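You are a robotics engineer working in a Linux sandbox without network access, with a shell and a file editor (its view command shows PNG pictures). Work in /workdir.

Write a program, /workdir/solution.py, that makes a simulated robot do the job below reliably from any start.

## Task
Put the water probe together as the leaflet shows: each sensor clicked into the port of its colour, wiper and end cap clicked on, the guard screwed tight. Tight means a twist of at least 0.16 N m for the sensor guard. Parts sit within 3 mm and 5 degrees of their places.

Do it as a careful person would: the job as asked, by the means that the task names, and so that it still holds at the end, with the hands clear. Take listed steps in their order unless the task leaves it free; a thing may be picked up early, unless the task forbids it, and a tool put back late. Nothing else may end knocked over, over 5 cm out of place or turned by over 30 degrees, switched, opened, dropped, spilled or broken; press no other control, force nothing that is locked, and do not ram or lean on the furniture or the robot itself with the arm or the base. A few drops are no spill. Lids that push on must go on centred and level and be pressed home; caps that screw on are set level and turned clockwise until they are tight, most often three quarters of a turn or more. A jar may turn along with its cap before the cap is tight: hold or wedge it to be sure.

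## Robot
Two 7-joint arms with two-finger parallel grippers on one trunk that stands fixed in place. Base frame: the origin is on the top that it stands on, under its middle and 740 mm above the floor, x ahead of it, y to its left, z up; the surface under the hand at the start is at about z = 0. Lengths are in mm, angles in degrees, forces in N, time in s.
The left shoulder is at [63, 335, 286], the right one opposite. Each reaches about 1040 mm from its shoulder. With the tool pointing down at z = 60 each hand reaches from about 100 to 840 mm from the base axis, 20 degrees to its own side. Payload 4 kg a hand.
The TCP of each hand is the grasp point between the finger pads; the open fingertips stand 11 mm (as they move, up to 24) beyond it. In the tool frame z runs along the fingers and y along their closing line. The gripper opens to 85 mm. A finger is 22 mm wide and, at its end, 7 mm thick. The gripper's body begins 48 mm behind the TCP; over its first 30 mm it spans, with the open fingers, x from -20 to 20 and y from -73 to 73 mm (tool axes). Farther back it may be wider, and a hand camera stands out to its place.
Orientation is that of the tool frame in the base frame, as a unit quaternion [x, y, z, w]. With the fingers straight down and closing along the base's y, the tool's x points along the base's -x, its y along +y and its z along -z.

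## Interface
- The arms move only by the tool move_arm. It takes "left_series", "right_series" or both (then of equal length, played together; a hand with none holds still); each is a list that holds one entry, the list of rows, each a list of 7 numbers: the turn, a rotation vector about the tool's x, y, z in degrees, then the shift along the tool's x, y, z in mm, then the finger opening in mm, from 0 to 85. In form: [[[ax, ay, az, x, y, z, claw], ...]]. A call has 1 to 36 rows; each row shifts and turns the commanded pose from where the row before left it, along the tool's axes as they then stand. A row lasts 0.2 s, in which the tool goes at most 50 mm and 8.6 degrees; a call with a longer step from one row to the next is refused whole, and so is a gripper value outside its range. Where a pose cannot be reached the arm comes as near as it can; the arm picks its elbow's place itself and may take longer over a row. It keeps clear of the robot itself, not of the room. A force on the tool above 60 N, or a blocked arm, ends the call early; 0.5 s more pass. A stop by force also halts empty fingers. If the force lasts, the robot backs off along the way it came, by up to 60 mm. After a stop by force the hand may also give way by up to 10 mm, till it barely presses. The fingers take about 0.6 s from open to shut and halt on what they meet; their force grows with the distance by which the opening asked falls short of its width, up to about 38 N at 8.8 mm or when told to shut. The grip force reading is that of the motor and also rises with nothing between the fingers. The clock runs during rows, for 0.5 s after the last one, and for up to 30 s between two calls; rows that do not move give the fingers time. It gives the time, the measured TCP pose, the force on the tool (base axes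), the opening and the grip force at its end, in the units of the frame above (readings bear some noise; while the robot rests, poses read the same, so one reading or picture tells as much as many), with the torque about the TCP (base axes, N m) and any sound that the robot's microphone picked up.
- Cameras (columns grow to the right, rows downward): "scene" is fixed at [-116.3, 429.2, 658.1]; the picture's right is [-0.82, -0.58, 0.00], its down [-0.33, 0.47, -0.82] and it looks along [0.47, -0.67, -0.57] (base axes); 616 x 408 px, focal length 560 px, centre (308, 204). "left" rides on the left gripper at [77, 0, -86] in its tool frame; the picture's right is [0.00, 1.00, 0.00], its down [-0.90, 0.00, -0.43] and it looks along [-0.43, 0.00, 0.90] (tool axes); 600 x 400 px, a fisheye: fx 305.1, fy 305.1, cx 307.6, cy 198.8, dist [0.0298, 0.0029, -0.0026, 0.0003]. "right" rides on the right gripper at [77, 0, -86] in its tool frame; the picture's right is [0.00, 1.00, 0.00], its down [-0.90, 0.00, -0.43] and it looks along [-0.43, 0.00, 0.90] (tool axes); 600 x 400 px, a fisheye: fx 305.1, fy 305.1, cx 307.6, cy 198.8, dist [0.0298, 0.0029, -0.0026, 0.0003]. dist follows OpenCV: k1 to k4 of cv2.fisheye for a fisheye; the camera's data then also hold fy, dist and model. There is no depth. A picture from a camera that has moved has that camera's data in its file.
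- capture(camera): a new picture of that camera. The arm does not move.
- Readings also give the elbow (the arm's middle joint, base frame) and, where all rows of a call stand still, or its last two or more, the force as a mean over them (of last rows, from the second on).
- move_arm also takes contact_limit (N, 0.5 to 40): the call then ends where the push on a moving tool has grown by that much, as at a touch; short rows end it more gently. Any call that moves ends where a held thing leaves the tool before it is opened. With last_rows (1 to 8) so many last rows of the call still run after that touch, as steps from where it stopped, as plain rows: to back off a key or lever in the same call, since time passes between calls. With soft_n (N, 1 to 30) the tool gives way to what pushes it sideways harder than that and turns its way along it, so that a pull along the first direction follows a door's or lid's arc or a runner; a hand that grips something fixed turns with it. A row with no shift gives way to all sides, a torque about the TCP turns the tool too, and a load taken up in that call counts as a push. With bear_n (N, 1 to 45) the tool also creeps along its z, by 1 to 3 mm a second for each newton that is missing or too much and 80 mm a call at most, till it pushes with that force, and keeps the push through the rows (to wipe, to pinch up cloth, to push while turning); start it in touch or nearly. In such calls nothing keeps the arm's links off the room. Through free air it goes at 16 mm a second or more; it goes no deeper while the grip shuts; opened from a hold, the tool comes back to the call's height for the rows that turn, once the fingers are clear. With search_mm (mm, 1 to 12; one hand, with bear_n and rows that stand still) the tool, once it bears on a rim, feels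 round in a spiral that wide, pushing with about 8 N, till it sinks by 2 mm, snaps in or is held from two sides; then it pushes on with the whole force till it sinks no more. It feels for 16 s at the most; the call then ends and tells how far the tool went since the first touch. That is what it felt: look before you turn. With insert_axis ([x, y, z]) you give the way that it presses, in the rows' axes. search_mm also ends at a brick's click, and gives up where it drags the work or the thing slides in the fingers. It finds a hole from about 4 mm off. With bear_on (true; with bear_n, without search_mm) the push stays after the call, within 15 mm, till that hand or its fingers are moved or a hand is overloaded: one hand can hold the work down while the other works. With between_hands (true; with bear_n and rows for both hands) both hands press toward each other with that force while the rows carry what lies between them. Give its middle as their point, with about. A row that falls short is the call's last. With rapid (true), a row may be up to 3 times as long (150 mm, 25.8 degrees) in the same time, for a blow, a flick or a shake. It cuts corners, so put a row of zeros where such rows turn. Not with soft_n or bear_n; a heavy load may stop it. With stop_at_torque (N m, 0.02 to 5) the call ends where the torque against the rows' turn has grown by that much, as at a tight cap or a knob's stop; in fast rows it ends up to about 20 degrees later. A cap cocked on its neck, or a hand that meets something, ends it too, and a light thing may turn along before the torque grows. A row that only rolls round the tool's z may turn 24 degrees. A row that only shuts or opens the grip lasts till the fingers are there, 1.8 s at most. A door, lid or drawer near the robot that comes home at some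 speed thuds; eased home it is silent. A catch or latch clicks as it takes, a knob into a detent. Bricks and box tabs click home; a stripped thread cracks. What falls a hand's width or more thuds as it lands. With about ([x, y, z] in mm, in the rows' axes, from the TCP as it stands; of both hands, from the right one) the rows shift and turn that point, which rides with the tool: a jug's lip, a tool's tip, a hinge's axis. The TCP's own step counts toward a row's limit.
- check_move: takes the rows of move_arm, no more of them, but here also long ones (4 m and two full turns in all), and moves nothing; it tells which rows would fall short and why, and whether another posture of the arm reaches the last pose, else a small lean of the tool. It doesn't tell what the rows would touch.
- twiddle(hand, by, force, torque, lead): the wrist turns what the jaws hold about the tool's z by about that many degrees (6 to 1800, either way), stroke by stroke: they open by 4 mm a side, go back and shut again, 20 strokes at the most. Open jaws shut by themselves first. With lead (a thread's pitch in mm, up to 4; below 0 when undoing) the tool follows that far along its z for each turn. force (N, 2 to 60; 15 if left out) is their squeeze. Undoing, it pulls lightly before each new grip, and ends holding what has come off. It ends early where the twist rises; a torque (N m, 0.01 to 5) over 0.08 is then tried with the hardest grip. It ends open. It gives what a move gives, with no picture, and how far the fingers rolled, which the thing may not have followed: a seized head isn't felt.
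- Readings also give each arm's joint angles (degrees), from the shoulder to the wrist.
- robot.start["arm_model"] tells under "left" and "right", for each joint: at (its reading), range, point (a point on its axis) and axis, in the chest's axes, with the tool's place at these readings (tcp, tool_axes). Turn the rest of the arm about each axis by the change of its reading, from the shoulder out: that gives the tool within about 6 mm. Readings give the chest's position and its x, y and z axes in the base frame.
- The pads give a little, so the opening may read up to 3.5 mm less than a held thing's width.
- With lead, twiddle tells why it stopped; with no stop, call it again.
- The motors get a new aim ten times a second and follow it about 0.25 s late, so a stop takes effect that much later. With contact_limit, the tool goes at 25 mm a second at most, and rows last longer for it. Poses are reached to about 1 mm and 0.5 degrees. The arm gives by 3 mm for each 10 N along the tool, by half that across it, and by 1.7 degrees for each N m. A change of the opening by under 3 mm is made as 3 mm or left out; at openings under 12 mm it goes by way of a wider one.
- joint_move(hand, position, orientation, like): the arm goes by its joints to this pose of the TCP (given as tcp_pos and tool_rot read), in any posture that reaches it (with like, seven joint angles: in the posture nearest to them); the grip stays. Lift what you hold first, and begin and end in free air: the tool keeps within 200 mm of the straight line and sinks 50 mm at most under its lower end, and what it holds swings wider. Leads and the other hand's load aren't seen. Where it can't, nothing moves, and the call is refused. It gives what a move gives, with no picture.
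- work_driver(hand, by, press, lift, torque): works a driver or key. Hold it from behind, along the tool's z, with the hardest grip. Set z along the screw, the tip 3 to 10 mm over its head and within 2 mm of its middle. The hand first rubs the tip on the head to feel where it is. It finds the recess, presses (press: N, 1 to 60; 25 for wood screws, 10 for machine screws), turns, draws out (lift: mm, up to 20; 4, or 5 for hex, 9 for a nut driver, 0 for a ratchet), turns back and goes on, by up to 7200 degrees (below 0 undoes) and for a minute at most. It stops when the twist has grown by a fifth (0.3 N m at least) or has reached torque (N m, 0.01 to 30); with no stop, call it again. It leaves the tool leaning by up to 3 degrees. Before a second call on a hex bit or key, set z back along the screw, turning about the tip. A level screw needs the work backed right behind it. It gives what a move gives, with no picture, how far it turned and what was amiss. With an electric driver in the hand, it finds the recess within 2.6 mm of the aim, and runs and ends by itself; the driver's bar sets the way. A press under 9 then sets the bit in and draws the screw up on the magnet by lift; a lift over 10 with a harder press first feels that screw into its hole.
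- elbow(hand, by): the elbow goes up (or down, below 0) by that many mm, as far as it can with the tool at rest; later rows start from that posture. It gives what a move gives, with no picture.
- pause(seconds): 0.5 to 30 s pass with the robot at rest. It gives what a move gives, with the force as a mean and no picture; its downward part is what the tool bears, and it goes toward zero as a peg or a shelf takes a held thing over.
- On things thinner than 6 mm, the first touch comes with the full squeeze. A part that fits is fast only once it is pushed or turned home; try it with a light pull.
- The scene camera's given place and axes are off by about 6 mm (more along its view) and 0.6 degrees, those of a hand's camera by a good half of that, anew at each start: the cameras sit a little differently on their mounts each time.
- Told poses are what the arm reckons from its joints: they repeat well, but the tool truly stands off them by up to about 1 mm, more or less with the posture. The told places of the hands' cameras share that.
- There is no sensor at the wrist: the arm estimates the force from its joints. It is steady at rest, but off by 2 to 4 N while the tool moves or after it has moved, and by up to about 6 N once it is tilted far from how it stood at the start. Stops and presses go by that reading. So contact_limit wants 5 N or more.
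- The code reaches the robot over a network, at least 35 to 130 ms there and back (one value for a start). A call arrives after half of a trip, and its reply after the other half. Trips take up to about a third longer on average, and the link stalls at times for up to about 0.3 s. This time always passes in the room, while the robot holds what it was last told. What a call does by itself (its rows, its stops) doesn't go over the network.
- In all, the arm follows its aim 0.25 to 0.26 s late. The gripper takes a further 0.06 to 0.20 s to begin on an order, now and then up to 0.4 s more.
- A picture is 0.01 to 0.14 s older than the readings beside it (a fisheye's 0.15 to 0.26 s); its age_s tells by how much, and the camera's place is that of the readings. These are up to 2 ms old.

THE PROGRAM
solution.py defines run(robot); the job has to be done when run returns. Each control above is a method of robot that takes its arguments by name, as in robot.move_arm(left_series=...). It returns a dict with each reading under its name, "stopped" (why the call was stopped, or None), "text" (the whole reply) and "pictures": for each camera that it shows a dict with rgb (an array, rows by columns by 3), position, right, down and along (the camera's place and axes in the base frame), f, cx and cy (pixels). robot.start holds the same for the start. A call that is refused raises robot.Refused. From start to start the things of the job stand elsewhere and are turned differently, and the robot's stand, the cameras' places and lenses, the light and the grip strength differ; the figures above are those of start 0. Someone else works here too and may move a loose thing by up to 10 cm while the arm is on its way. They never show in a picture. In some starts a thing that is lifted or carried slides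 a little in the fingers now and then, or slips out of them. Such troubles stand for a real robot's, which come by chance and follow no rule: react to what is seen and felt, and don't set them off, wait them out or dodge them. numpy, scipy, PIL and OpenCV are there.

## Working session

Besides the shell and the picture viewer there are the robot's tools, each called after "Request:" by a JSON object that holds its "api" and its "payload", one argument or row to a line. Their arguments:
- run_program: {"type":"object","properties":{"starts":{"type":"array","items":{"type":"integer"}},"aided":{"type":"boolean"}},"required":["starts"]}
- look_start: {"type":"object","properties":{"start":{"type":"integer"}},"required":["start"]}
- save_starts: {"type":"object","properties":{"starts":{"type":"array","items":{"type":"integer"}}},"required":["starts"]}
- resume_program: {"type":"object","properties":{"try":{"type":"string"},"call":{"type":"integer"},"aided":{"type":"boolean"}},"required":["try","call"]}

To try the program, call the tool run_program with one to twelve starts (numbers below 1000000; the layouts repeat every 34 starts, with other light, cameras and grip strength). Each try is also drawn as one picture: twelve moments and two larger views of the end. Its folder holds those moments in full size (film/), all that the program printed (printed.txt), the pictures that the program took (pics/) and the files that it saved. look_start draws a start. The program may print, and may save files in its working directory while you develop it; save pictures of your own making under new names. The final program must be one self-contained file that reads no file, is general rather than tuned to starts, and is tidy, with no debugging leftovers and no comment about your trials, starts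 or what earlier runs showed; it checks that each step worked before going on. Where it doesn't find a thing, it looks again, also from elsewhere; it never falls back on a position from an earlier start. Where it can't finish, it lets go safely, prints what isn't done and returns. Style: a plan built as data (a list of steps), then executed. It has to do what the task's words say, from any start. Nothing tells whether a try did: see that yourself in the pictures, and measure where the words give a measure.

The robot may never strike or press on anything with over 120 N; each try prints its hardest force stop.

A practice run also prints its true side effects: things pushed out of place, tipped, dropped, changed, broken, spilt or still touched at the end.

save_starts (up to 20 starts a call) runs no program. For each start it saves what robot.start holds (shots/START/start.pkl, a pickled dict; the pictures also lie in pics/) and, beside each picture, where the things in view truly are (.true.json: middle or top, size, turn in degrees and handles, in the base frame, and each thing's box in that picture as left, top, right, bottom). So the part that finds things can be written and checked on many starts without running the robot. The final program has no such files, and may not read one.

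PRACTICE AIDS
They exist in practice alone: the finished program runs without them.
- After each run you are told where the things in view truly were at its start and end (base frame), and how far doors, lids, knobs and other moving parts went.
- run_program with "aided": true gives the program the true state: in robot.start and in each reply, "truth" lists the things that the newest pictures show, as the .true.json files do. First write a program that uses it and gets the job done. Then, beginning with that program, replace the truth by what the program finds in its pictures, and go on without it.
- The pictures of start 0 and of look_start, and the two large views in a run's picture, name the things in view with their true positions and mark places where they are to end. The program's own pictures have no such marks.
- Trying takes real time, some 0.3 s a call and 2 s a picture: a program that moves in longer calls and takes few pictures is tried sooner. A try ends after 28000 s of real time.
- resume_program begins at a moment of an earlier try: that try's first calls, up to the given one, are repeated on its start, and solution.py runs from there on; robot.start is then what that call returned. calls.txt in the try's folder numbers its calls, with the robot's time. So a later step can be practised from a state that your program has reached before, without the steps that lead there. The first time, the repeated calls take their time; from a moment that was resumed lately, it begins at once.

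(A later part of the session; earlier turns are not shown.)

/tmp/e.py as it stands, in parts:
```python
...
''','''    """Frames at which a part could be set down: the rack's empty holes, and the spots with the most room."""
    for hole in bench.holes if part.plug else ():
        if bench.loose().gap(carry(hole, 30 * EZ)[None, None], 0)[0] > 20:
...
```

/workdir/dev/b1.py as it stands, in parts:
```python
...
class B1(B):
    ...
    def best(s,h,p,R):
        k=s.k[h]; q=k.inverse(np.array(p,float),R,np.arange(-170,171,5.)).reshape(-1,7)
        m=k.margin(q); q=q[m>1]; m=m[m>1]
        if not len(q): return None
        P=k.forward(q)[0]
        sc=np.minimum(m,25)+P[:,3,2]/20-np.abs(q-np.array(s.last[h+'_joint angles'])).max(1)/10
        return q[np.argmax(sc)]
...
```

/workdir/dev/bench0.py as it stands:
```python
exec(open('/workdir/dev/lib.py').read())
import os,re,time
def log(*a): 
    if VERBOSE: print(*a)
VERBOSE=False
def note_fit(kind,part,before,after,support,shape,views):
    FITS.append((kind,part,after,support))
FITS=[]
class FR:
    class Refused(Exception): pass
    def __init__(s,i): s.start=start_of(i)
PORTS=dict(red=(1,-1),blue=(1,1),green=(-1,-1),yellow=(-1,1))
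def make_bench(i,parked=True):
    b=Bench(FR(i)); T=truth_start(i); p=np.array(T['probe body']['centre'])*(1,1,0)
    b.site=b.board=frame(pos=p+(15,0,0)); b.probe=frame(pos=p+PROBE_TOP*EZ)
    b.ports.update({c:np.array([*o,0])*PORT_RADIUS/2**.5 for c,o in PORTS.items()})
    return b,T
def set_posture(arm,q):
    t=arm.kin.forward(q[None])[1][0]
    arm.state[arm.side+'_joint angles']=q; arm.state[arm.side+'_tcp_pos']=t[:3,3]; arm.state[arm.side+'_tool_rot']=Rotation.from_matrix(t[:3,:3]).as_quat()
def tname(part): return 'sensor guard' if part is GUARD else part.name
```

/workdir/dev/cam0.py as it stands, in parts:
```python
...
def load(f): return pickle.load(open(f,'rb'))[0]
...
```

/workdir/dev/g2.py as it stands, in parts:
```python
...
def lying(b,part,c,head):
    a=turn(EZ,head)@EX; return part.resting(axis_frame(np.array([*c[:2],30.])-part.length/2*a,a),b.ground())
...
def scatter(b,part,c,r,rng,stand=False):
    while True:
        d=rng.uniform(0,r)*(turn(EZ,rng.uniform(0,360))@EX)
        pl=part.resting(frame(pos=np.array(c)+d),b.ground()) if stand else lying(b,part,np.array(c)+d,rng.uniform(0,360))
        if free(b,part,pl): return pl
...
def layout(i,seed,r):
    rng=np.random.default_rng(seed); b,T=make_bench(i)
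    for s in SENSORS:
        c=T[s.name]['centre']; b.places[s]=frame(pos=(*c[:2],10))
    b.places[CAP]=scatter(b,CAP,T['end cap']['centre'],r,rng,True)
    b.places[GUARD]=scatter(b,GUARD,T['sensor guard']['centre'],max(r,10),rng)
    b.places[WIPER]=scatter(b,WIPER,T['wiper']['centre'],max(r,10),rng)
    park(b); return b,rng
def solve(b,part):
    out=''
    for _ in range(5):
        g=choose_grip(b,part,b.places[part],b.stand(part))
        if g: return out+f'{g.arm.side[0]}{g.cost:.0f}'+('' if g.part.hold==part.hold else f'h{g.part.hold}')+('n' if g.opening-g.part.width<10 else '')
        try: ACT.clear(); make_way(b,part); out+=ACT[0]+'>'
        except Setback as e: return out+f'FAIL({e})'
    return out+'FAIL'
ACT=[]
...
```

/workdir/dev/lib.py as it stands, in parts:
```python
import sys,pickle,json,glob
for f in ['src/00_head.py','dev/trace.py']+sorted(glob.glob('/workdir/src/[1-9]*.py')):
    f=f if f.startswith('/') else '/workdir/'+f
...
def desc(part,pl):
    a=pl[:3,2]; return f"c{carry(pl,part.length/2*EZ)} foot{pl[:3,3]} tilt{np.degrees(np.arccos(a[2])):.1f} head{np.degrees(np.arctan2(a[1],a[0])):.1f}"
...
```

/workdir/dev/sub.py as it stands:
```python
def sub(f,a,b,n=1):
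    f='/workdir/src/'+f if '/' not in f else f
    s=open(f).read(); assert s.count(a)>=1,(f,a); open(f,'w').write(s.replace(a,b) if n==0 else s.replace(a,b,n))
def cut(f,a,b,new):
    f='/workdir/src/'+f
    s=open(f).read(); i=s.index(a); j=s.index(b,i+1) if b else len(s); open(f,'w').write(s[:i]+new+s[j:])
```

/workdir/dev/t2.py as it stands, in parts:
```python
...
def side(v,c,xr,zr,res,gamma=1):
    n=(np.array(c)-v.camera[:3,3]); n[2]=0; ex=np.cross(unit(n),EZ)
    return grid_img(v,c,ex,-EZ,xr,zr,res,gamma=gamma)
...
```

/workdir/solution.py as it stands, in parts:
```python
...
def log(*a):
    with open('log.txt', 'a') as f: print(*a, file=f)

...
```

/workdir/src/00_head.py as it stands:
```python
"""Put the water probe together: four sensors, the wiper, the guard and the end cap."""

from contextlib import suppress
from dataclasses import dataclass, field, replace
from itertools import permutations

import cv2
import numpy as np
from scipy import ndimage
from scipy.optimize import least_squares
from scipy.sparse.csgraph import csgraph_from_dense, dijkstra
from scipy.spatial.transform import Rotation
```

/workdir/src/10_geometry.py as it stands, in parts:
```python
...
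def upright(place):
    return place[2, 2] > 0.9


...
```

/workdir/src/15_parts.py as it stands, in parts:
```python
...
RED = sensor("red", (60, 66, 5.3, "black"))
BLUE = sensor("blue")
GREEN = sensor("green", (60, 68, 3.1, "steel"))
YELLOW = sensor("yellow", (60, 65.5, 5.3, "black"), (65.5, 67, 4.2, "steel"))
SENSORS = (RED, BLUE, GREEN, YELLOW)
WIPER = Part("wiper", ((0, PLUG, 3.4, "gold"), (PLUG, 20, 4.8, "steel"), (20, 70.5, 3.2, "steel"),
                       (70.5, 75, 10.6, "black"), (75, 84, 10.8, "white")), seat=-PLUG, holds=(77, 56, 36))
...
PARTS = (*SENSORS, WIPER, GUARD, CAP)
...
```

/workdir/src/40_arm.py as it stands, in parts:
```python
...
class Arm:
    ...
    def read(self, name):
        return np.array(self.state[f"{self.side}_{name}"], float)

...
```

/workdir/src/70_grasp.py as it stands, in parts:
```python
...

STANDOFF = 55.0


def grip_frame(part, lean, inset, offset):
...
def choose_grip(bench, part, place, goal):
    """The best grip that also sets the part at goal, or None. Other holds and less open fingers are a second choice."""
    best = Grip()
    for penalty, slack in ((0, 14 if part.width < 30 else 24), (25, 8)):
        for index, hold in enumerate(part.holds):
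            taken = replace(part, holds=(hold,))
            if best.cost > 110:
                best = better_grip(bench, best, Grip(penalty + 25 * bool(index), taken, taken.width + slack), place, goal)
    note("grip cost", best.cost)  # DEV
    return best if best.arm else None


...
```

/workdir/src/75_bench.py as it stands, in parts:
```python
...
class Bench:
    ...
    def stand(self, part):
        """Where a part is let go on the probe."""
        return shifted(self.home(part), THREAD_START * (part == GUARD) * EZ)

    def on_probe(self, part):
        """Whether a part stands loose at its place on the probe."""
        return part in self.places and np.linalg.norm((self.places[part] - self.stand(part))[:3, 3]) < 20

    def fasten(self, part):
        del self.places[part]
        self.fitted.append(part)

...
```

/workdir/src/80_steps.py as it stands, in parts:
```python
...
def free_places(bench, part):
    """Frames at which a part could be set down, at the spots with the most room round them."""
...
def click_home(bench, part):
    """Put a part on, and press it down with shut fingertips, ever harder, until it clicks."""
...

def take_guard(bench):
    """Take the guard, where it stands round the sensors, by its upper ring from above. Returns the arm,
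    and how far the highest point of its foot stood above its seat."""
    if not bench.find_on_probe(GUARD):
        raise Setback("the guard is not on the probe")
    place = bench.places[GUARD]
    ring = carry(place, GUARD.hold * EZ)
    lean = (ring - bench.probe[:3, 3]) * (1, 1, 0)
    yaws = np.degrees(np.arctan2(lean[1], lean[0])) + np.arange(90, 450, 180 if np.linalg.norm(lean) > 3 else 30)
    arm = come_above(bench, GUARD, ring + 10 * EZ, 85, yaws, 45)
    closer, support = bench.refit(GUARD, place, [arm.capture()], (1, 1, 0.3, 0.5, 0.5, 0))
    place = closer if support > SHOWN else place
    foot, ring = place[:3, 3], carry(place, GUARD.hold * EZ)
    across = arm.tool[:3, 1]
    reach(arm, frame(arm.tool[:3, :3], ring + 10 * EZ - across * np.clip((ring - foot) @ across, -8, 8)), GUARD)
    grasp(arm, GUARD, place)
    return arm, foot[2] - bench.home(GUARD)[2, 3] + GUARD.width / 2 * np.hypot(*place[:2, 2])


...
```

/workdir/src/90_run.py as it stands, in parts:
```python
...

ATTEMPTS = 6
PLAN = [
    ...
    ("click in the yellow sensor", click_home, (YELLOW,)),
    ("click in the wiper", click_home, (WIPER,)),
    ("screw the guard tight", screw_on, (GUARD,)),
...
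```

```bash
cd /workdir; sed -i -E "s/^sub\('([0-9a-z_]+)'/sub('\1.py'/" /tmp/e.py; sed -i 's/for hole in bench.holes if part.plug else ()/for hole in bench.holes if part in SENSORS else ()/' /tmp/e.py; python /tmp/e.py; cat > dev/y2.py <<'E'
import sys; sys.argv=['x']+sys.argv[1:]
src=open('dev/g2.py').read().split("if __name__")[0]; exec(src)
def pick_up(b,g): ACT.append('mv'+g.part.name[:3])
def let_go(b,arm,goal):
    nm=ACT[-1][2:]; p=[p for p in PARTS if p.name[:3]==nm][0]; b.places[p]=goal; ACT[-1]+=('(hole)' if upright(goal) and p.plug else '')
mode=sys.argv[1]
for seed in eval(sys.argv[2]):
    b,rng=layout(seed%34,seed,5); out=[]; t0=time.process_time()
    for part in SENSORS:
        b.holes.append(b.places[part])
        if part in (GREEN,YELLOW):
            if mode=='drop': b.places[part]=scatter(b,part,b.probe[:3,3]+(0,60,0),130,rng)
            d=desc(part,b.places[part]); r=solve(b,part)
            out.append(part.name[:3]+' '+r+(f'[{d.split("foot")[0]}{d.split("head")[1]}]' if 'FAIL' in r else ''))
        del b.places[part]; b.fitted.append(part)
    print(mode,seed,b.probe[:2,3],f'{time.process_time()-t0:.0f}s',*out,flush=True)
E
export OMP_NUM_THREADS=1; (python dev/y2.py rack "[2,36,70]" > /tmp/a.txt; python dev/y2.py drop "[2,36,70,104,138]" >> /tmp/a.txt) & timeout 560 python dev/y2.py drop "range(3,20)" > /tmp/b.txt; cat /tmp/a.txt /tmp/b.txt
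```

```text
rack 2 [222. 180.] 28s gre l60 yel r170
rack 36 [222. 180.] 27s gre l60 yel r170
rack 70 [222. 180.] 28s gre l60 yel r170
drop 3 [ 272. -170.] 18s gre l94 yel mvend>drag>r97
drop 4 [272.  30.] 5s gre r104 yel r152h36
drop 5 [272. 230.] 20s gre drag>drag>r158 yel l137
drop 6 [272.  30.] 63s gre mvgua>drag>r184n yel mvyel>r84
drop 7 [272. 130.] 100s gre drag>mvgre>l96 yel r145
drop 8 [272. 230.] 245s gre drag>drag>l136 yel drag>mvyel>l126
drop 9 [272. 130.] 70s gre drag>mvend>drag>mvgre>l88 yel drag>r99
```

```bash
cd /workdir; cat /tmp/a.txt /tmp/b.txt; pgrep -af python | head; grep -n "holes\|in_rack" src/*.py
```

```text
rack 2 [222. 180.] 28s gre l60 yel r170
rack 36 [222. 180.] 27s gre l60 yel r170
rack 70 [222. 180.] 28s gre l60 yel r170
drop 2 [222. 180.] 1257s gre drag>mvwip>mvgre>l93 yel drag>drag>drag>drag>drag>FAIL[c[226.  253.   13.9] -41.6]
drop 3 [ 272. -170.] 18s gre l94 yel mvend>drag>r97
drop 4 [272.  30.] 5s gre r104 yel r152h36
drop 5 [272. 230.] 20s gre drag>drag>r158 yel l137
drop 6 [272.  30.] 63s gre mvgua>drag>r184n yel mvyel>r84
drop 7 [272. 130.] 100s gre drag>mvgre>l96 yel r145
drop 8 [272. 230.] 245s gre drag>drag>l136 yel drag>mvyel>l126
drop 9 [272. 130.] 70s gre drag>mvend>drag>mvgre>l88 yel drag>r99
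src/53_fit.py:99:        mean, scatter = best[:10].mean(axis=0), np.linalg.cholesky(np.cov(best.T) * 1.3 + 1e-8 * np.eye(7)).T
src/75_bench.py:23:        self.holes = []         # the frames at which parts stood in the rack
src/80_steps.py:9:def in_rack(part, place):
src/80_steps.py:45:    if in_rack(part, place):
src/80_steps.py:46:        bench.holes.append(place)
src/80_steps.py:147:    """Frames at which a part could be set down: the rack's empty holes, and the spots with the most room."""
src/80_steps.py:148:    for hole in bench.holes if part in SENSORS else ():
src/80_steps.py:210:    balls, racked = part.balls(bench.places[part]), in_rack(part, bench.places[part])
src/80_steps.py:212:            if other == part or other in bench.places and not in_rack(other, bench.places[other])}
src/80_steps.py:221:            set_down(bench, grip.arm, goal, PLUG * in_rack(other, goal))
src/80_steps.py:414:            set_down(bench, arm, origin, PLUG * in_rack(part, origin))
```

```bash
cd /workdir; pkill -f dev/y2.py; cat > dev/y3.py <<'E'
import sys; sys.argv=['x']+sys.argv[1:]
src=open('dev/g2.py').read().split("if __name__")[0]; exec(src)
for seed in (2,3,4,5):
    b,rng=layout(seed,seed,5)
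    for p in SENSORS[:3]: b.holes.append(b.places.pop(p)); b.fitted.append(p)
    b.holes.append(b.places[YELLOW])
    part=YELLOW
    b.places[part]=lying(b,part,b.probe[:3,3]+(0,100,0),90)
    b.places.pop(WIPER)
    print(seed,b.probe[:2,3])
    for goal in list(free_places(b,part))[:7]:
        t=time.process_time(); later=choose_grip(b,part,goal,b.stand(part)); g=choose_grip(b,part,b.places[part],goal)
        print('  ',desc(part,goal),later and round(later.cost),g and round(g.cost),f'{time.process_time()-t:.0f}s',flush=True)
E
OMP_NUM_THREADS=1 timeout 560 python dev/y3.py
```

```text
2 [222. 180.]
   c[162.  240.   43.5] foot[162. 240.  10.] tilt0.0 head0.0 156 None 25s
   c[162.  330.   43.5] foot[162. 330.  10.] tilt0.0 head0.0 None None 32s
   c[162.  375.   43.5] foot[162. 375.  10.] tilt0.0 head0.0 None None 31s
   c[162.  285.   43.5] foot[162. 285.  10.] tilt0.0 head0.0 170 None 31s
   c[237.  540.    5.9] foot[237.  506.5   5.9] tilt90.0 head90.0 None None 8s
   c[237.  540.    5.9] foot[237.  573.5   5.9] tilt90.0 head-90.0 None None 8s
   c[237.  540.    5.9] foot[260.7 516.3   5.9] tilt90.0 head135.0 None None 8s
3 [ 272. -170.]
   c[ 212.  -110.    43.5] foot[ 212. -110.   10.] tilt0.0 head0.0 33 111 8s
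   c[212.  -20.   43.5] foot[212. -20.  10.] tilt0.0 head0.0 37 95 6s
   c[212.   25.   43.5] foot[212.  25.  10.] tilt0.0 head0.0 38 93 6s
   c[212.  -65.   43.5] foot[212. -65.  10.] tilt0.0 head0.0 32 114 8s
   c[287.  190.    5.9] foot[287.  156.5   5.9] tilt90.0 head90.0 124 86 6s
   c[287.  190.    5.9] foot[287.  223.5   5.9] tilt90.0 head-90.0 74 85 2s
   c[287.  190.    5.9] foot[310.7 166.3   5.9] tilt90.0 head135.0 130 90 6s
4 [272.  30.]
   c[212.   90.   43.5] foot[212.  90.  10.] tilt0.0 head0.0 38 150 8s
   c[212.  180.   43.5] foot[212. 180.  10.] tilt0.0 head0.0 47 137 10s
   c[212.  225.   43.5] foot[212. 225.  10.] tilt0.0 head0.0 59 141 11s
   c[212.  135.   43.5] foot[212. 135.  10.] tilt0.0 head0.0 36 140 8s
   c[287.  390.    5.9] foot[287.  356.5   5.9] tilt90.0 head90.0 None 129 8s
   c[287.  390.    5.9] foot[287.  423.5   5.9] tilt90.0 head-90.0 85 111 4s
   c[287.  390.    5.9] foot[310.7 366.3   5.9] tilt90.0 head135.0 151 131 8s
5 [272. 230.]
   c[212.  290.   43.5] foot[212. 290.  10.] tilt0.0 head0.0 81 133 8s
   c[212.  380.   43.5] foot[212. 380.  10.] tilt0.0 head0.0 107 104 5s
   c[212.  425.   43.5] foot[212. 425.  10.] tilt0.0 head0.0 111 103 25s
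   c[212.  335.   43.5] foot[212. 335.  10.] tilt0.0 head0.0 82 123 8s
   c[287.  590.    5.9] foot[287.  556.5   5.9] tilt90.0 head90.0 134 100 5s
   c[287.  590.    5.9] foot[287.  623.5   5.9] tilt90.0 head-90.0 129 135 8s
   c[287.  590.    5.9] foot[310.7 566.3   5.9] tilt90.0 head135.0 136 89 5s
```

```bash
cd /workdir; grep -l -E "held thing left|not in the fingers" runs/03*/log.txt runs/02[5-9]*/log.txt 2>/dev/null | while read f; do echo "== $f"; grep -E "STEP|held thing left|SETBACK|grip cost|moving aside" $f | grep -B2 -A4 -E "held thing left|not in the fingers" | cut -c1-130 | head -12;  grep -A60 "not in the fingers" $f | grep -E "fit.* rest" | awk '{print $4,$5,$6,$7,$8,$9,$10,$11,$12,$13,$14}' | sort -t= -k2 -r | head -0; done 2>/dev/null | grep -v "^--" | head -120
```

```text
== runs/031_start27/log.txt
>> STEP click on the end cap [cpu 91]
>> grip cost 85.26 [cpu 93]
  #331 711s l joint  p[350.4  37.7  84.1] z[-0.16, 0.14, -0.98] F[ 0.3 -1.3 -0.8] w0.0 g29.7 q[  80   52   62  100  -44   72 -144]
>> SETBACK the left arm was stopped: stopped (left hand): the held thing left the tool; the commanded pose is now the measured one
>> STEP click on the end cap [cpu 95]
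>> grip cost 66.21 [cpu 100]
  #367 770s r joint  p[352.5  37.6  82.2] z[-0.16, 0.13, -0.98] F[0.3 0.3 1. ] w0.0 g25.9 q[ 23  43 -32  98  14  45  82] dq 15 sto
>> SETBACK the right arm was stopped: stopped (right hand): the held thing left the tool; the commanded pose is now the measured o
>> STEP click on the end cap [cpu 101]
>> grip cost 41.24 [cpu 105]
>> SETBACK the end cap is no longer where it was [cpu 106]
>> STEP click on the end cap [cpu 106]
== runs/032_start4/log.txt
>> STEP screw the guard tight [cpu 102]
>> grip cost 94.88 [cpu 123]
  #328 577s l move_  p[  80.3 -152.6   85.2] z[-0.57, -0.22, -0.79] F[ 0.8 -1.9 -0.6] w10.4 g2.6 q[ 54  44 -16 104 -41  43  84]  s
>> SETBACK the part is not in the fingers [cpu 124]
>> STEP screw the guard tight [cpu 124]
>> grip cost 105.58 [cpu 141]
>> STEP click on the end cap [cpu 146]
>> grip cost 39.25 [cpu 150]
== runs/034_start18/log.txt
>> STEP click in the yellow sensor [cpu 96]
>> grip cost 82.79 [cpu 105]
  #195 378s r move_  p[215.2 337.  123.9] z[0.0, 0.0, -1.0] F[-1.   0.8  1.7] w0.0 g27.6 q[ 78  62   6  37  -5  81 -45]  stopped i
>> SETBACK the part is not in the fingers [cpu 106]
>> STEP click in the yellow sensor [cpu 106]
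>> grip cost 86.32 [cpu 134]
>> STEP click in the wiper [cpu 137]
>> grip cost 160.89 [cpu 144]
== runs/028_start6/log.txt
>> STEP click in the blue sensor [cpu 51]
>> grip cost 22.39 [cpu 52]
  #92 182s r joint  p[273.5  78.  207.6] z[0.01, 0.0, -1.0] F[-1.3 -2.   1.6] w0.0 g29.5 q[ 77  26  21  93 -10  62  36] dq 5 stopp
>> SETBACK the right arm was stopped: stopped (right hand): the held thing left the tool; the commanded pose is now the measured o
>> STEP click in the blue sensor [cpu 53]
>> grip cost inf [cpu 78]
>> SETBACK there is no way to grip the blue sensor [cpu 78]
>> STEP click in the blue sensor [cpu 78]
== runs/029_start29/log.txt
>> STEP click in the wiper [cpu 73]
>> grip cost 124.15 [cpu 82]
  #196 367s r joint  p[244.6  -5.5 125.4] z[0.07, 0.29, -0.96] F[ 1.8 -0.8 -2.1] w0.0 g31.2 q[ -78  -32 -109  130  -67   45   26] 
>> SETBACK the right arm was stopped: stopped (right hand): the held thing left the tool; the commanded pose is now the measured o
>> STEP click in the wiper [cpu 84]
>> grip cost 59.89 [cpu 101]
>> STEP screw the guard tight [cpu 105]
>> grip cost 105.29 [cpu 110]
```

```bash
cd /workdir; cat > dev/y4.py <<'E'
import sys; sys.argv=['x']+sys.argv[1:]
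src=open('dev/g2.py').read().split("if __name__")[0]; exec(src)
for seed in eval(sys.argv[1]):
    out=[]
    for first,last in ((GREEN,YELLOW),(YELLOW,GREEN)):
        b,rng=layout(seed,seed,5)
        for p in SENSORS[:2]: b.places.pop(p); b.fitted.append(p)
        for p in (first,last):
            g=choose_grip(b,p,b.places[p],b.stand(p)); out.append(f'{p.name[:3]} '+(f'{g.arm.side[0]}{g.cost:.0f}' if g else 'None'))
            b.places.pop(p); b.fitted.append(p)
        out.append('|')
    print(seed,b.probe[:2,3],*out,flush=True)
E
export OMP_NUM_THREADS=1; timeout 500 python dev/y4.py "[2,3,4,18]" > /tmp/a.txt & timeout 500 python dev/y4.py "[5,7,1,0,8,9]"; wait; cat /tmp/a.txt; python - <<'E'
import json
for i in range(34):
    T={}
    for c in ('left','right','scene'):
        for t in json.load(open(f'/workdir/shots/{i}/pics/000_{c}.true.json'))['things']: T[t['name']]=t
    print(i,T['probe body']['centre'][:2],end='; ')
E
```

```text
5 [272. 230.] gre l46 yel r82 | yel r74 gre l54 |
7 [272. 130.] gre l41 yel r54 | yel l48 gre l46 |
1 [272. 230.] gre l47 yel r82 | yel r73 gre l55 |
0 [ 272. -170.] gre l30 yel l32 | yel l23 gre l46 |
8 [272. 230.] gre l47 yel r82 | yel r73 gre l55 |
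9 [272. 130.] gre l40 yel r54 | yel l47 gre l44 |
2 [222. 180.] gre l60 yel r170 | yel r91 gre l65 |
3 [ 272. -170.] gre l30 yel l32 | yel l23 gre l46 |
4 [272.  30.] gre l38 yel r36 | yel r30 gre l44 |
18 [272. 230.] gre l47 yel r82 | yel r73 gre l55 |
0 [272.0, -170.0]; 1 [272.0, 230.0]; 2 [222.0, 180.0]; 3 [272.0, -170.0]; 4 [272.0, 30.0]; 5 [272.0, 230.0]; 6 [272.0, 30.0]; 7 [272.0, 130.0]; 8 [272.0, 230.0]; 9 [272.0, 130.0]; 10 [272.0, -170.0]; 11 [272.0, -170.0]; 12 [272.0, -170.0]; 13 [272.0, 130.0]; 14 [272.0, 30.0]; 15 [272.0, -170.0]; 16 [272.0, 130.0]; 17 [272.0, 230.0]; 18 [272.0, 230.0]; 19 [272.0, 30.0]; 20 [272.0, 230.0]; 21 [272.0, 230.0]; 22 [272.0, 230.0]; 23 [272.0, 230.0]; 24 [272.0, -170.0]; 25 [272.0, 30.0]; 26 [272.0, 230.0]; 27 [272.0, 30.0]; 28 [272.0, 230.0]; 29 [272.0, -170.0]; 30 [272.0, -170.0]; 31 [272.0, 30.0]; 32 [272.0, -170.0]; 33 [272.0, 130.0]; 
```

```bash
cd /workdir; cat > /tmp/e.py <<'E'
exec(open('dev/sub.py').read())
sub('00_head.py','from dataclasses','from copy import copy\nfrom dataclasses')
sub('80_steps.py','''def take_guard(bench):''','''def shuts_out(bench, first, second):
    """Whether it would be hard to put in the second sensor once the first is in."""
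    later = copy(bench)
    later.places, later.fitted = dict(bench.places), list(bench.fitted)
    later.fasten(first)
    grip = choose_grip(later, second, later.places[second], later.stand(second))
    return not grip or grip.cost > AWKWARD


def click_both(bench, *pair):
    """Click in the two sensors of one step of the leaflet, in an order that leaves room for both."""
    if all(part in bench.places and not bench.on_probe(part) for part in pair) and shuts_out(bench, *pair):
        pair = pair[::-1]
    for part in sorted(pair, key=bench.on_probe, reverse=True):
        if part not in bench.fitted:
            click_home(bench, part)


def take_guard(bench):''')
sub('70_grasp.py','STANDOFF = 55.0\n','STANDOFF = 55.0\nAWKWARD = 110.0     # the cost above which a grip is a poor one\n')
sub('70_grasp.py','if best.cost > 110:','if best.cost > AWKWARD:')
cut('90_run.py','ATTEMPTS = 6','    ("click in the wiper"','''ATTEMPTS = 8
PLAN = [
    ("find the probe and its parts", survey, ()),
    ("click in the red and the blue sensor", click_both, (RED, BLUE)),
    ("click in the green and the yellow sensor", click_both, (GREEN, YELLOW)),
''')
E
python /tmp/e.py; cat src/53_fit.py src/55_find.py; sed -n 75,140p src/50_view.py
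```

```text
# ---------------------------------------------------------------- fitting outlines to pictures

BLUR = 0.7      # how far, in pixels, edges may seem to lie outside an outline
WORTH = 12      # as how many independent points the outline in one picture counts


def outline(view, shape, blocks):
    """Points on the outlines of a shape's cylinders that a view shows, with their
    pixels, the outward directions in the picture, and the colours inside."""
    origin = view.camera[:3, 3]
    points, tangents, owners = [], [], []
    for i, (t, (radius, half)) in enumerate(shape.cylinders):
        eye = carry(inverse(t), origin)
        spacing = 3.5 * np.linalg.norm(eye) / view.focal[0]
        spokes = turn(EZ, np.linspace(0, 360, int(np.clip(6.3 * radius / spacing, 12, 90)), endpoint=False)) @ EX
        local = [(radius * spokes + end * EZ, np.cross(EZ, spokes)) for end in (-half, half)]
        if np.hypot(*eye[:2]) > radius and half > spacing / 2:
            heights = np.linspace(-half, half, int(2 * half / spacing) + 3)[1:-1, None] * EZ
            for spoke in turn(EZ, np.degrees(np.arccos(radius / np.hypot(*eye[:2]))) * np.array([1, -1])) @ unit(eye * (1, 1, 0)):
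                local.append((radius * spoke + heights, np.tile(EZ, (len(heights), 1))))
        for where, along in local:
            points.append(carry(t, where))
            tangents.append(along @ t[:3, :3].T)
            owners += [i] * len(where)
    points, tangents, owners = np.vstack(points), np.vstack(tangents), np.array(owners)
    pixels = view.project(points)
    normals = unit(view.project(points + 0.1 * tangents) - pixels + 1e-9) @ np.array([[0, 1], [-1, 0]])
    scene = shape + blocks
    distance, index = scene.hit(origin, view.rays(np.array([pixels + 1.2 * normals, pixels - 1.2 * normals])))
    flipped = index[0] == owners
    normals[flipped] *= -1
    distance, beyond = np.where(flipped, distance[1], distance[0]), np.where(flipped, index[1], index[0])
    names = np.array(scene.colours + [None] * (len(scene.boxes) + 1))
    colours = names[owners]
    keep = (flipped != (index[1] == owners)) & (distance > np.linalg.norm(points - origin, axis=1) - 3)
    keep &= (names[beyond] != colours) | (distance > np.linalg.norm(points - origin, axis=1) + 12)
    keep &= view.sample(view.open, (pixels + 1.5 * normals)[None])[0] > 0.9
    return points[keep], pixels[keep], normals[keep], colours[keep]


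def edge_strengths(view, pixels, normals, colours, reach):
    """For each outline point, how well an edge of its colour shows at each half pixel along its normal."""
    steps = np.arange(-2 * reach - 5, 2 * reach + 6)[None, :, None] / 2
    line = pixels[:, None] + steps * normals[:, None]
    across = normals[:, None] @ np.array([[0, 1.2], [-1.2, 0]])
    rgb = sum(view.sample(view.rgb, line + k * across) for k in (-1, 0, 1)) / 3
    light = ndimage.uniform_filter1d(rgb.max(axis=2), 15, axis=1)[:, 5:-5]
    change = np.linalg.norm(rgb[:, 7:-3] - rgb[:, 3:-7], axis=2) / (light + 0.25)
    strength = change / (change + 0.1) * (change / (ndimage.maximum_filter1d(change, 9, axis=1) + 1e-6)) ** 3
    inside, outside = rgb[:, :-10], rgb[:, 10:]
    for colour in set(colours):
        rows = colours == colour
        gate = likeness(inside[rows], "steel" if colour == "white" else colour)
        if colour in HUES:
            gate *= 1 - 0.8 * likeness(outside[rows], colour)
        elif colour == "black":
            gate *= outside[rows].sum(axis=2) > inside[rows].sum(axis=2)
        strength[rows] *= gate * (0.7 if colour in ("steel", "white") else 1.0)
    return strength * (view.sample(view.open, line[:, 5:-5]) > 0.9)


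def fit(shape, pivot, spread, views, blocks):
    """Move a shape, given in its pivot frame, so that its outline suits the views. The spread is how far
    the pivot may be off along and about its axes (mm, degrees). Returns the new pivot and the support, 0 to 1.
    A seventh unknown widens the outline, as blur does, so that it is not taken for nearness."""
    spread, found = np.array(spread, float), np.zeros(7)
    random, support = np.random.default_rng(0), 0.0
    for reach, width in ((26, 1.0), (10, 0.35), (4, 0.0), (3, 0.0)):
        place = pivot @ nudge(found[:6] * spread)
        motions = [pivot @ nudge((found[:6] + 0.01 * e) * spread) @ inverse(place) for e in np.eye(6)]
        slopes, tables = [], []
        for view in views:
            points, pixels, normals, colours = outline(view, shape.moved(place), blocks)
            if len(points):
                shifts = [((view.project(carry(motion, points)) - pixels) * normals).sum(axis=1) for motion in motions]
                slopes.append(np.stack([*np.multiply(shifts, 100), np.full(len(points), BLUR)], 1))
                tables.append(edge_strengths(view, pixels + BLUR * found[6] * normals, normals, colours, reach))
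        if sum(map(len, tables)) < 12:
            return pivot, 0.0
        slopes, table = np.vstack(slopes), np.vstack(tables)
        step = rough_step(slopes, table, found, width, random) if width else np.zeros(7)
        step, support = fine_step(slopes, table, found, step, WORTH * len(tables))
        found += step
    return pivot @ nudge(found[:6] * spread), support


def rough_step(slopes, table, found, width, random):
    """The best of many random steps, drawn ever closer round the better ones."""
    mean, scatter, rows = np.zeros(7), np.eye(7) * width * 1.2, np.arange(len(table))
    for _ in range(7):
        steps = mean + random.normal(size=(700, 7)) @ scatter
        steps[0] = mean
        offsets = 2 * steps @ slopes.T
        blur = np.clip(np.median(offsets.std(axis=0)) / 4, 1.5, 6)
        soft = np.pad(ndimage.gaussian_filter1d(ndimage.maximum_filter1d(table, 2 * int(blur) + 1), blur), ((0, 0), (1, 1)))
        columns = np.clip(np.rint(offsets + soft.shape[1] // 2), 0, soft.shape[1] - 1).astype(int)
        score = soft[rows, columns].mean(axis=1) - 0.004 * ((found + steps) ** 2).sum(axis=1)
        best = steps[np.argsort(-score)[:40]]
        mean, scatter = best[:10].mean(axis=0), np.linalg.cholesky(np.cov(best.T) * 1.3 + 1e-8 * np.eye(7)).T
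    return mean


def fine_step(slopes, table, found, step, worth):
    """Least squares to the nearest edges, and the mean strength of the edges that are met."""
    offsets = (np.arange(table.shape[1]) - table.shape[1] // 2) / 2
    for sigma in (2.0, 1.5, 1.2, 1.0, 1.0, 1.0):
        near = table * np.exp(-0.5 * ((offsets - (slopes @ step)[:, None]) / sigma) ** 2)
        weights, targets = near.max(axis=1), near @ offsets / (near.sum(axis=1) + 1e-9)
        targets += 0.5 * (targets - slopes @ step)
        pulls = slopes.T * weights * worth / max(weights.sum(), worth)
        step = np.linalg.solve(pulls @ slopes + np.eye(7), pulls @ targets - found)
    return step, float(weights.mean())
# ---------------------------------------------------------------- finding things


def turned_offsets(patch, reach, degrees):
    """Kernel offsets along and across a heading."""
    x, y = patch.offsets(reach)
    c, s = np.cos(np.radians(degrees)), np.sin(np.radians(degrees))
    return x * c + y * s, y * c - x * s


def find_board(views, blocks, patch, yaws):
    """The frame of the grey board, by its four edges against the lighter, warmer table; and how well they show."""
    slopes = []
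    for view in views:
        logs = np.log(cv2.GaussianBlur(patch.of(view), (0, 0), 1.0) + 0.05)
        grey = logs[..., 2] - logs[..., 0] - 0.35 * logs[..., 1]
        seen = cv2.erode(patch.seen(view, blocks), np.ones((5, 5))) > 0.9
        slopes.append(np.stack(np.gradient(grey), -1) * seen[..., None] / 0.035)
    best = (None, -np.inf)
    for yaw in yaws:
        offsets, axes = turned_offsets(patch, 265, yaw), turn(EZ, yaw)[:2, :2].T.astype(np.float32)
        score = 0
        for k in (0, 1):
            for side in (1, -1):
                shown = np.max([np.tanh(-side * slope @ axes[k]).clip(0) for slope in slopes], axis=0)
                edge = (np.abs(offsets[k] - side * BOARD_HALF[k]) < patch.step) & (np.abs(offsets[1 - k]) < BOARD_HALF[1 - k])
                score += mean_over(shown, edge) * (0.3, 0.2)[k]
        point, value = patch.peak(score)
        if value > best[1]:
            best = (frame(turn(EZ, yaw), point * (1, 1, 0)), value)
    return best


def port_points(probe):
    return carry(probe, turn(EZ, 45 + 90 * np.arange(4.0)) @ EX * PORT_RADIUS)


def find_ports(view, probe, reach):
    """The pixels and the hues of the four coloured rings on the probe's top, or None."""
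    middle = probe[:3, 3]
    patch = Patch(middle - reach - 30, middle + reach + 30, middle[2], 0.5)
    rgb = patch.of(view)
    chroma, radius = np.ptp(rgb, axis=2), np.hypot(*patch.offsets(10))
    ring = (radius > 5.3) & (radius < 7.4)
    rings = mean_over(chroma, ring) - mean_over(chroma, (radius > 8) & (radius < 9.5)) / 2 - mean_over(chroma, (radius > 3) & (radius < 4.8)) / 2
    wide, best = ndimage.maximum_filter(rings, 5), (-np.inf, None)
    for yaw in np.arange(-45, 45, 3.0):
        offsets = (port_points(probe @ frame(turn(EZ, yaw))) - middle)[:, :2]
        scores = np.array([np.roll(wide, -np.rint(offset / patch.step).astype(int), (0, 1)) for offset in offsets])
        point, value = patch.peak(scores.min(axis=0) + scores.mean(axis=0))
        if value > best[0]:
            best = (value, point[:2] + offsets)
    peaks = [patch.peak(np.where(np.linalg.norm(patch.points[..., :2] - guess, axis=2) < 3.5, rings, 0)) for guess in best[1]]
    if min(value for _, value in peaks) < 0.05:
        return None
    tints = mean_over(rgb, ring)
    tints = [tints[tuple(np.rint((point - patch.points[0, 0])[:2] / patch.step).astype(int))] for point, _ in peaks]
    return view.project([point for point, _ in peaks]), hue_of(np.array(tints))


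def calibrate(sightings, probe):
    """The camera's mount, the probe's frame and the misfit in pixels, from the ports' pixels in several views."""
    def misfit(x):
        points = port_points(probe @ nudge([*x[6:9], 0, 0, x[9]]))
        pixels = [(view.project(points, view.told @ nudge(x[:6])) - seen).ravel() / 0.6 for view, seen in sightings]
        return np.concatenate([*pixels, x[:3] / 3, x[3:6] / 0.35, [x[8] / 0.1]])

    x = least_squares(misfit, np.zeros(10)).x
    return nudge(x[:6]), probe @ nudge([*x[6:9], 0, 0, x[9]]), 0.6 * np.sqrt((misfit(x)[:-7] ** 2).mean())


def colour_maps(views, blocks, patch, colours):
    """For each colour, its likeness over a level patch, taken most from the views that stand right above."""
    maps, total = dict.fromkeys(colours, 0.0), 1e-4
    for view in views:
        way = view.camera[:3, 3] - patch.points
        distance = np.linalg.norm(way, axis=2)
        weight = (patch.seen(view, blocks) * (way[..., 2] / distance) ** 6 * (300 / distance) ** 2).astype(np.float32)
        rgb, total = patch.of(view), total + weight
        for colour in colours:
            if colour in ("steel", "white"):
                light = np.log(rgb[..., 1] + 0.1)
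                like = ramp(np.abs(light - cv2.blur(light, (9, 9))), 0.02, 0.15) * likeness(rgb, "steel")
            else:
                like = likeness(rgb, colour)
            maps[colour] = maps[colour] + weight * like.astype(np.float32)
    return {colour: like / total for colour, like in maps.items()}


def lying_guesses(part, views, blocks, low, high):
    """The score and the frame of the likeliest places where the part lies on its side."""
    sections = [section for section in part.profile if section[1] - section[0] > 2]
    patch = Patch(low, high, BOARD_TOP / 2 + max(part.width / 2 - 3, 6), 3.0 if part == GUARD else 1.5)
    maps = colour_maps(views, blocks, patch, {section[3].replace("bars", "black") for section in sections})
    guesses, blur = [], 10 * (part == GUARD)
    for heading in np.arange(0, 360, 7.5):
        along, across = turned_offsets(patch, part.length / 2 + blur + 8, heading)
        along, across, score, total = along + part.length / 2, np.abs(across), 0, 0
        for colour, like in maps.items():
            mine = [section for section in sections if section[3].replace("bars", "black") == colour]
            inside, fringe, near = (np.any([(along > a - grow) & (along < b + grow) & (across < radius + grow)
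                                            for a, b, radius, _ in mine], axis=0) for grow in (0, blur, blur + 7))
            weight = 2 if colour in HUES else 1
            score += weight * (mean_over(like, inside) - mean_over(like, near & ~fringe)).clip(0) ** 0.5
            total += weight
        axis = turn(EZ, heading) @ EX
        point, value = patch.peak(score / total)
        guesses.append((value, axis_frame(point - part.length / 2 * axis, axis)))
    scores = np.array([score for score, _ in guesses])
    scores[scores < ndimage.maximum_filter1d(scores, 5, mode="wrap")] = 0
    return [guesses[i] for i in np.argsort(-scores)[:4]]


def standing_guess(part, views, blocks, low, high):
    """The score and the frame of the place where the part most likely stands upright."""
    a, b, radius, colour = max(part.profile, key=lambda section: (section[3] in HUES, section[1] - section[0]))
    score, colour = 0, colour.replace("bars", "black")
    heights = [b] if part == CAP else np.linspace(a, b, 7)[1::2] if part in SENSORS else [20, part.length - 12]
    for height in heights:
        patch = Patch(low, high, BOARD_TOP + height, 3.0 if radius > 20 else 1.5)
        like, distance = colour_maps(views, blocks, patch, [colour])[colour], np.hypot(*patch.offsets(radius + 10))
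        score += mean_over(like, distance < radius) - mean_over(like, (distance > radius + 2) & (distance < radius + 10))
    point, value = patch.peak(score / len(heights))
    return value, frame(pos=(*point[:2], BOARD_TOP))


def ribs_down(place, views):
    """The guard's frame, turned over if need be, so that its foot is the ribbed ring with the thread."""
    angles = np.arange(0, 360, 1.0)
    spokes = turn(EZ, angles) @ EX
    energy = np.zeros(2)
    for view in views:
        facing = (spokes @ unit(carry(inverse(place), view.camera[:3, 3]) * (1, 1, 0))) > 0.55
        for end, heights in enumerate((np.arange(5, 18.0), GUARD.length - np.arange(5, 18.0))):
            pixels = view.project(carry(place, GUARD.width / 2 * spokes + heights[:, None, None] * EZ))
            light = np.log(view.sample(view.rgb, pixels).mean(axis=(0, 2)) + 0.05)
            ripple = ndimage.gaussian_filter1d(light, 1, mode="wrap") - ndimage.gaussian_filter1d(light, 4, mode="wrap")
            energy[end] += np.median(np.abs(ripple[facing]))
    note("ribs", energy * 100)  # DEV
    return place if energy[0] > energy[1] else axis_frame(carry(place, GUARD.length * EZ), -place[:3, 2])


        radius = np.hypot(local[..., 0], local[..., 1]) + 1e-9
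        scale = self.bend(np.minimum(np.arctan2(radius, local[..., 2]), 1.6)) / radius
        return self.centre + self.focal * local[..., :2] * scale[..., None]

    def rays(self, pixels):
        flat = (np.asarray(pixels, float) - self.centre) / self.focal
        radius = np.linalg.norm(flat, axis=-1, keepdims=True) + 1e-9
        table = np.linspace(0, 1.45, 600)
        angle = np.interp(radius, self.bend(table), table)
        return np.concatenate([np.sin(angle) * flat / radius, np.cos(angle)], -1) @ self.camera[:3, :3].T

    def shows(self, points, blocks):
        """From 0 to 1, whether each of a grid of points is in the picture with no solid in the way."""
        way = points - self.camera[:3, 3]
        free = blocks.hit(self.camera[:3, 3], unit(way))[0] > np.linalg.norm(way, axis=-1)
        return free * self.sample(self.open, self.project(points))

    @staticmethod
    def sample(image, pixels):
        """The image at a grid of pixel places [rows, columns, 2]; zero outside."""
        return cv2.remap(image, pixels.astype(np.float32), None, cv2.INTER_LINEAR)


class Patch:
    """A level grid of points, for looking at a picture as if from straight above."""

    def __init__(self, low, high, z, step):
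        self.step = step
        x, y = np.meshgrid(np.arange(low[0], high[0], step), np.arange(low[1], high[1], step), indexing="ij")
        self.points = np.stack([x, y, np.full(x.shape, float(z))], -1)

    def of(self, view):
        return view.sample(view.rgb, view.project(self.points))

    def seen(self, view, blocks):
        """From 0 to 1, where the view shows the grid, with no solid in the way."""
        shown = view.shows(self.points[::3, ::3], blocks).astype(np.float32)
        return cv2.resize(shown, self.points.shape[1::-1]) * view.sample(view.open, view.project(self.points))

    def offsets(self, reach):
        """The x and y offsets over a square kernel."""
        line = np.arange(-int(reach / self.step), int(reach / self.step) + 1) * self.step
        return np.meshgrid(line, line, indexing="ij")

    def peak(self, score):
        """The point of the highest score, between grid points, and that score."""
        i, j = np.unravel_index(np.argmax(score[1:-1, 1:-1]), np.array(score.shape) - 2)
        point, middle = self.points[i + 1, j + 1].copy(), score[i + 1, j + 1]
        for k, (a, b) in enumerate([(score[i, j + 1], score[i + 2, j + 1]), (score[i + 1, j], score[i + 1, j + 2])]):
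            point[k] += self.step * np.clip(0.5 * (a - b) / min(a + b - 2 * middle, -1e-9), -1, 1)
        return point, float(middle)


def mean_over(image, mask):
    """At each place, the mean of the image over the mask centred there."""
    kernel = mask.astype(np.float32)
    return cv2.filter2D(image, -1, kernel / kernel.sum(), borderType=cv2.BORDER_CONSTANT)
```

```bash
cd /workdir; cat > dev/final.py <<'E'
import glob,re,ast
parts=[]
for f in sorted(glob.glob('/workdir/src/*.py')):
    parts.append(''.join(l for l in open(f) if not l.rstrip().endswith('# DEV')).strip('\n'))
s='\n\n\n'.join(parts)+'\n'
s=re.sub(r'\n{4,}','\n\n\n',s)
ast.parse(s); open('/workdir/solution.py','w').write(s)
print(len(s.splitlines()),'lines; long:',sum(len(l)>120 for l in s.splitlines()))
t=ast.parse(s)
names=[n.name for n in ast.walk(t) if isinstance(n,(ast.FunctionDef,ast.ClassDef))]+[x.id for n in t.body if isinstance(n,ast.Assign) for tt in n.targets for x in ast.walk(tt) if isinstance(x,ast.Name)]
print('unused:',[n for n in names if len(re.findall(r'\b'+n+r'\b',s))<2 and n not in('run','__add__','__init__')])
print('leftovers:',re.findall(r'\b(?:note|trace|true_of|note_fit|log)\w*\(',s.replace('np.log(','')))
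E
python dev/final.py; python -m pyflakes solution.py; grep -n '.\{121,\}' src/*.py | grep -v "# DEV"
```

```text
1924 lines; long: 17
unused: ['angle_between']
leftovers: []
src/40_arm.py:149:        gap = self.link_gap(q.reshape(-1, 7), room, self.other.solids(self.other.rest)).reshape(len(tools), -1).min(axis=0)
src/40_arm.py:230:        costs = span / 2 + np.linalg.norm(tcp[:, None] - tcp, axis=2) * self.height_cost((tcp[:, None, 2] + tcp[:, 2]) / 2)
src/53_fit.py:19:            for spoke in turn(EZ, np.degrees(np.arccos(radius / np.hypot(*eye[:2]))) * np.array([1, -1])) @ unit(eye * (1, 1, 0)):
src/53_fit.py:95:        soft = np.pad(ndimage.gaussian_filter1d(ndimage.maximum_filter1d(table, 2 * int(blur) + 1), blur), ((0, 0), (1, 1)))
src/55_find.py:26:                edge = (np.abs(offsets[k] - side * BOARD_HALF[k]) < patch.step) & (np.abs(offsets[1 - k]) < BOARD_HALF[1 - k])
src/55_find.py:45:    rings = mean_over(chroma, ring) - mean_over(chroma, (radius > 8) & (radius < 9.5)) / 2 - mean_over(chroma, (radius > 3) & (radius < 4.8)) / 2
src/55_find.py:53:    peaks = [patch.peak(np.where(np.linalg.norm(patch.points[..., :2] - guess, axis=2) < 3.5, rings, 0)) for guess in best[1]]
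src/55_find.py:122:        score += mean_over(like, distance < radius) - mean_over(like, (distance > radius + 2) & (distance < radius + 10))
src/70_grasp.py:72:    (cost, posture, index), arm = min(((cheapest(arm, room, ways, costs), arm) for arm in arms), key=lambda pair: pair[0][0])
src/70_grasp.py:79:    rolls = np.arange(0, 360, 10.0) if upright(place) else np.add.outer((0, 180), (-36, -24, -12, 0, 12, 24, 36)).ravel()
src/70_grasp.py:124:                best = better_grip(bench, best, Grip(penalty + 25 * bool(index), taken, taken.width + slack), place, goal)
src/75_bench.py:44:        for low, high, radius, colour in ((-0.1, 0, 25.2, "white"), (-13, -0.1, 25.2, "black"), (-62, -13, 29, "black")):
src/75_bench.py:111:            costs += (10 * cameras[:, :3, 0] @ view.camera[:3, 0] + 30 * (cameras[:, :3, 2] @ view.camera[:3, 2]) ** 4) / len(unlike)
src/75_bench.py:148:        probe, support = fit(shape, self.probe, (spread, spread, 0, 0, 0, spread), [view], self.fixtures() + self.loose() + held)
src/80_steps.py:69:        held, support = max([(held, support)] + [measure(arm, view, blocks, SLID, pitch) for pitch in (-30, -15, 15, 30)],
src/80_steps.py:180:    rots = [swing(-EZ, way) @ turn(EZ, yaw) @ DOWN for way in (-EZ, *cone(25, range(0, 360, 60))) for yaw in range(0, 360, 30)]
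src/80_steps.py:189:                costs += [60 * np.hypot(*rot[:2, 2]) - 4 * np.minimum(gaps[1:], 30).mean() - min(above, 110) for rot in rots]
python3.13: No module named pyflakes
```

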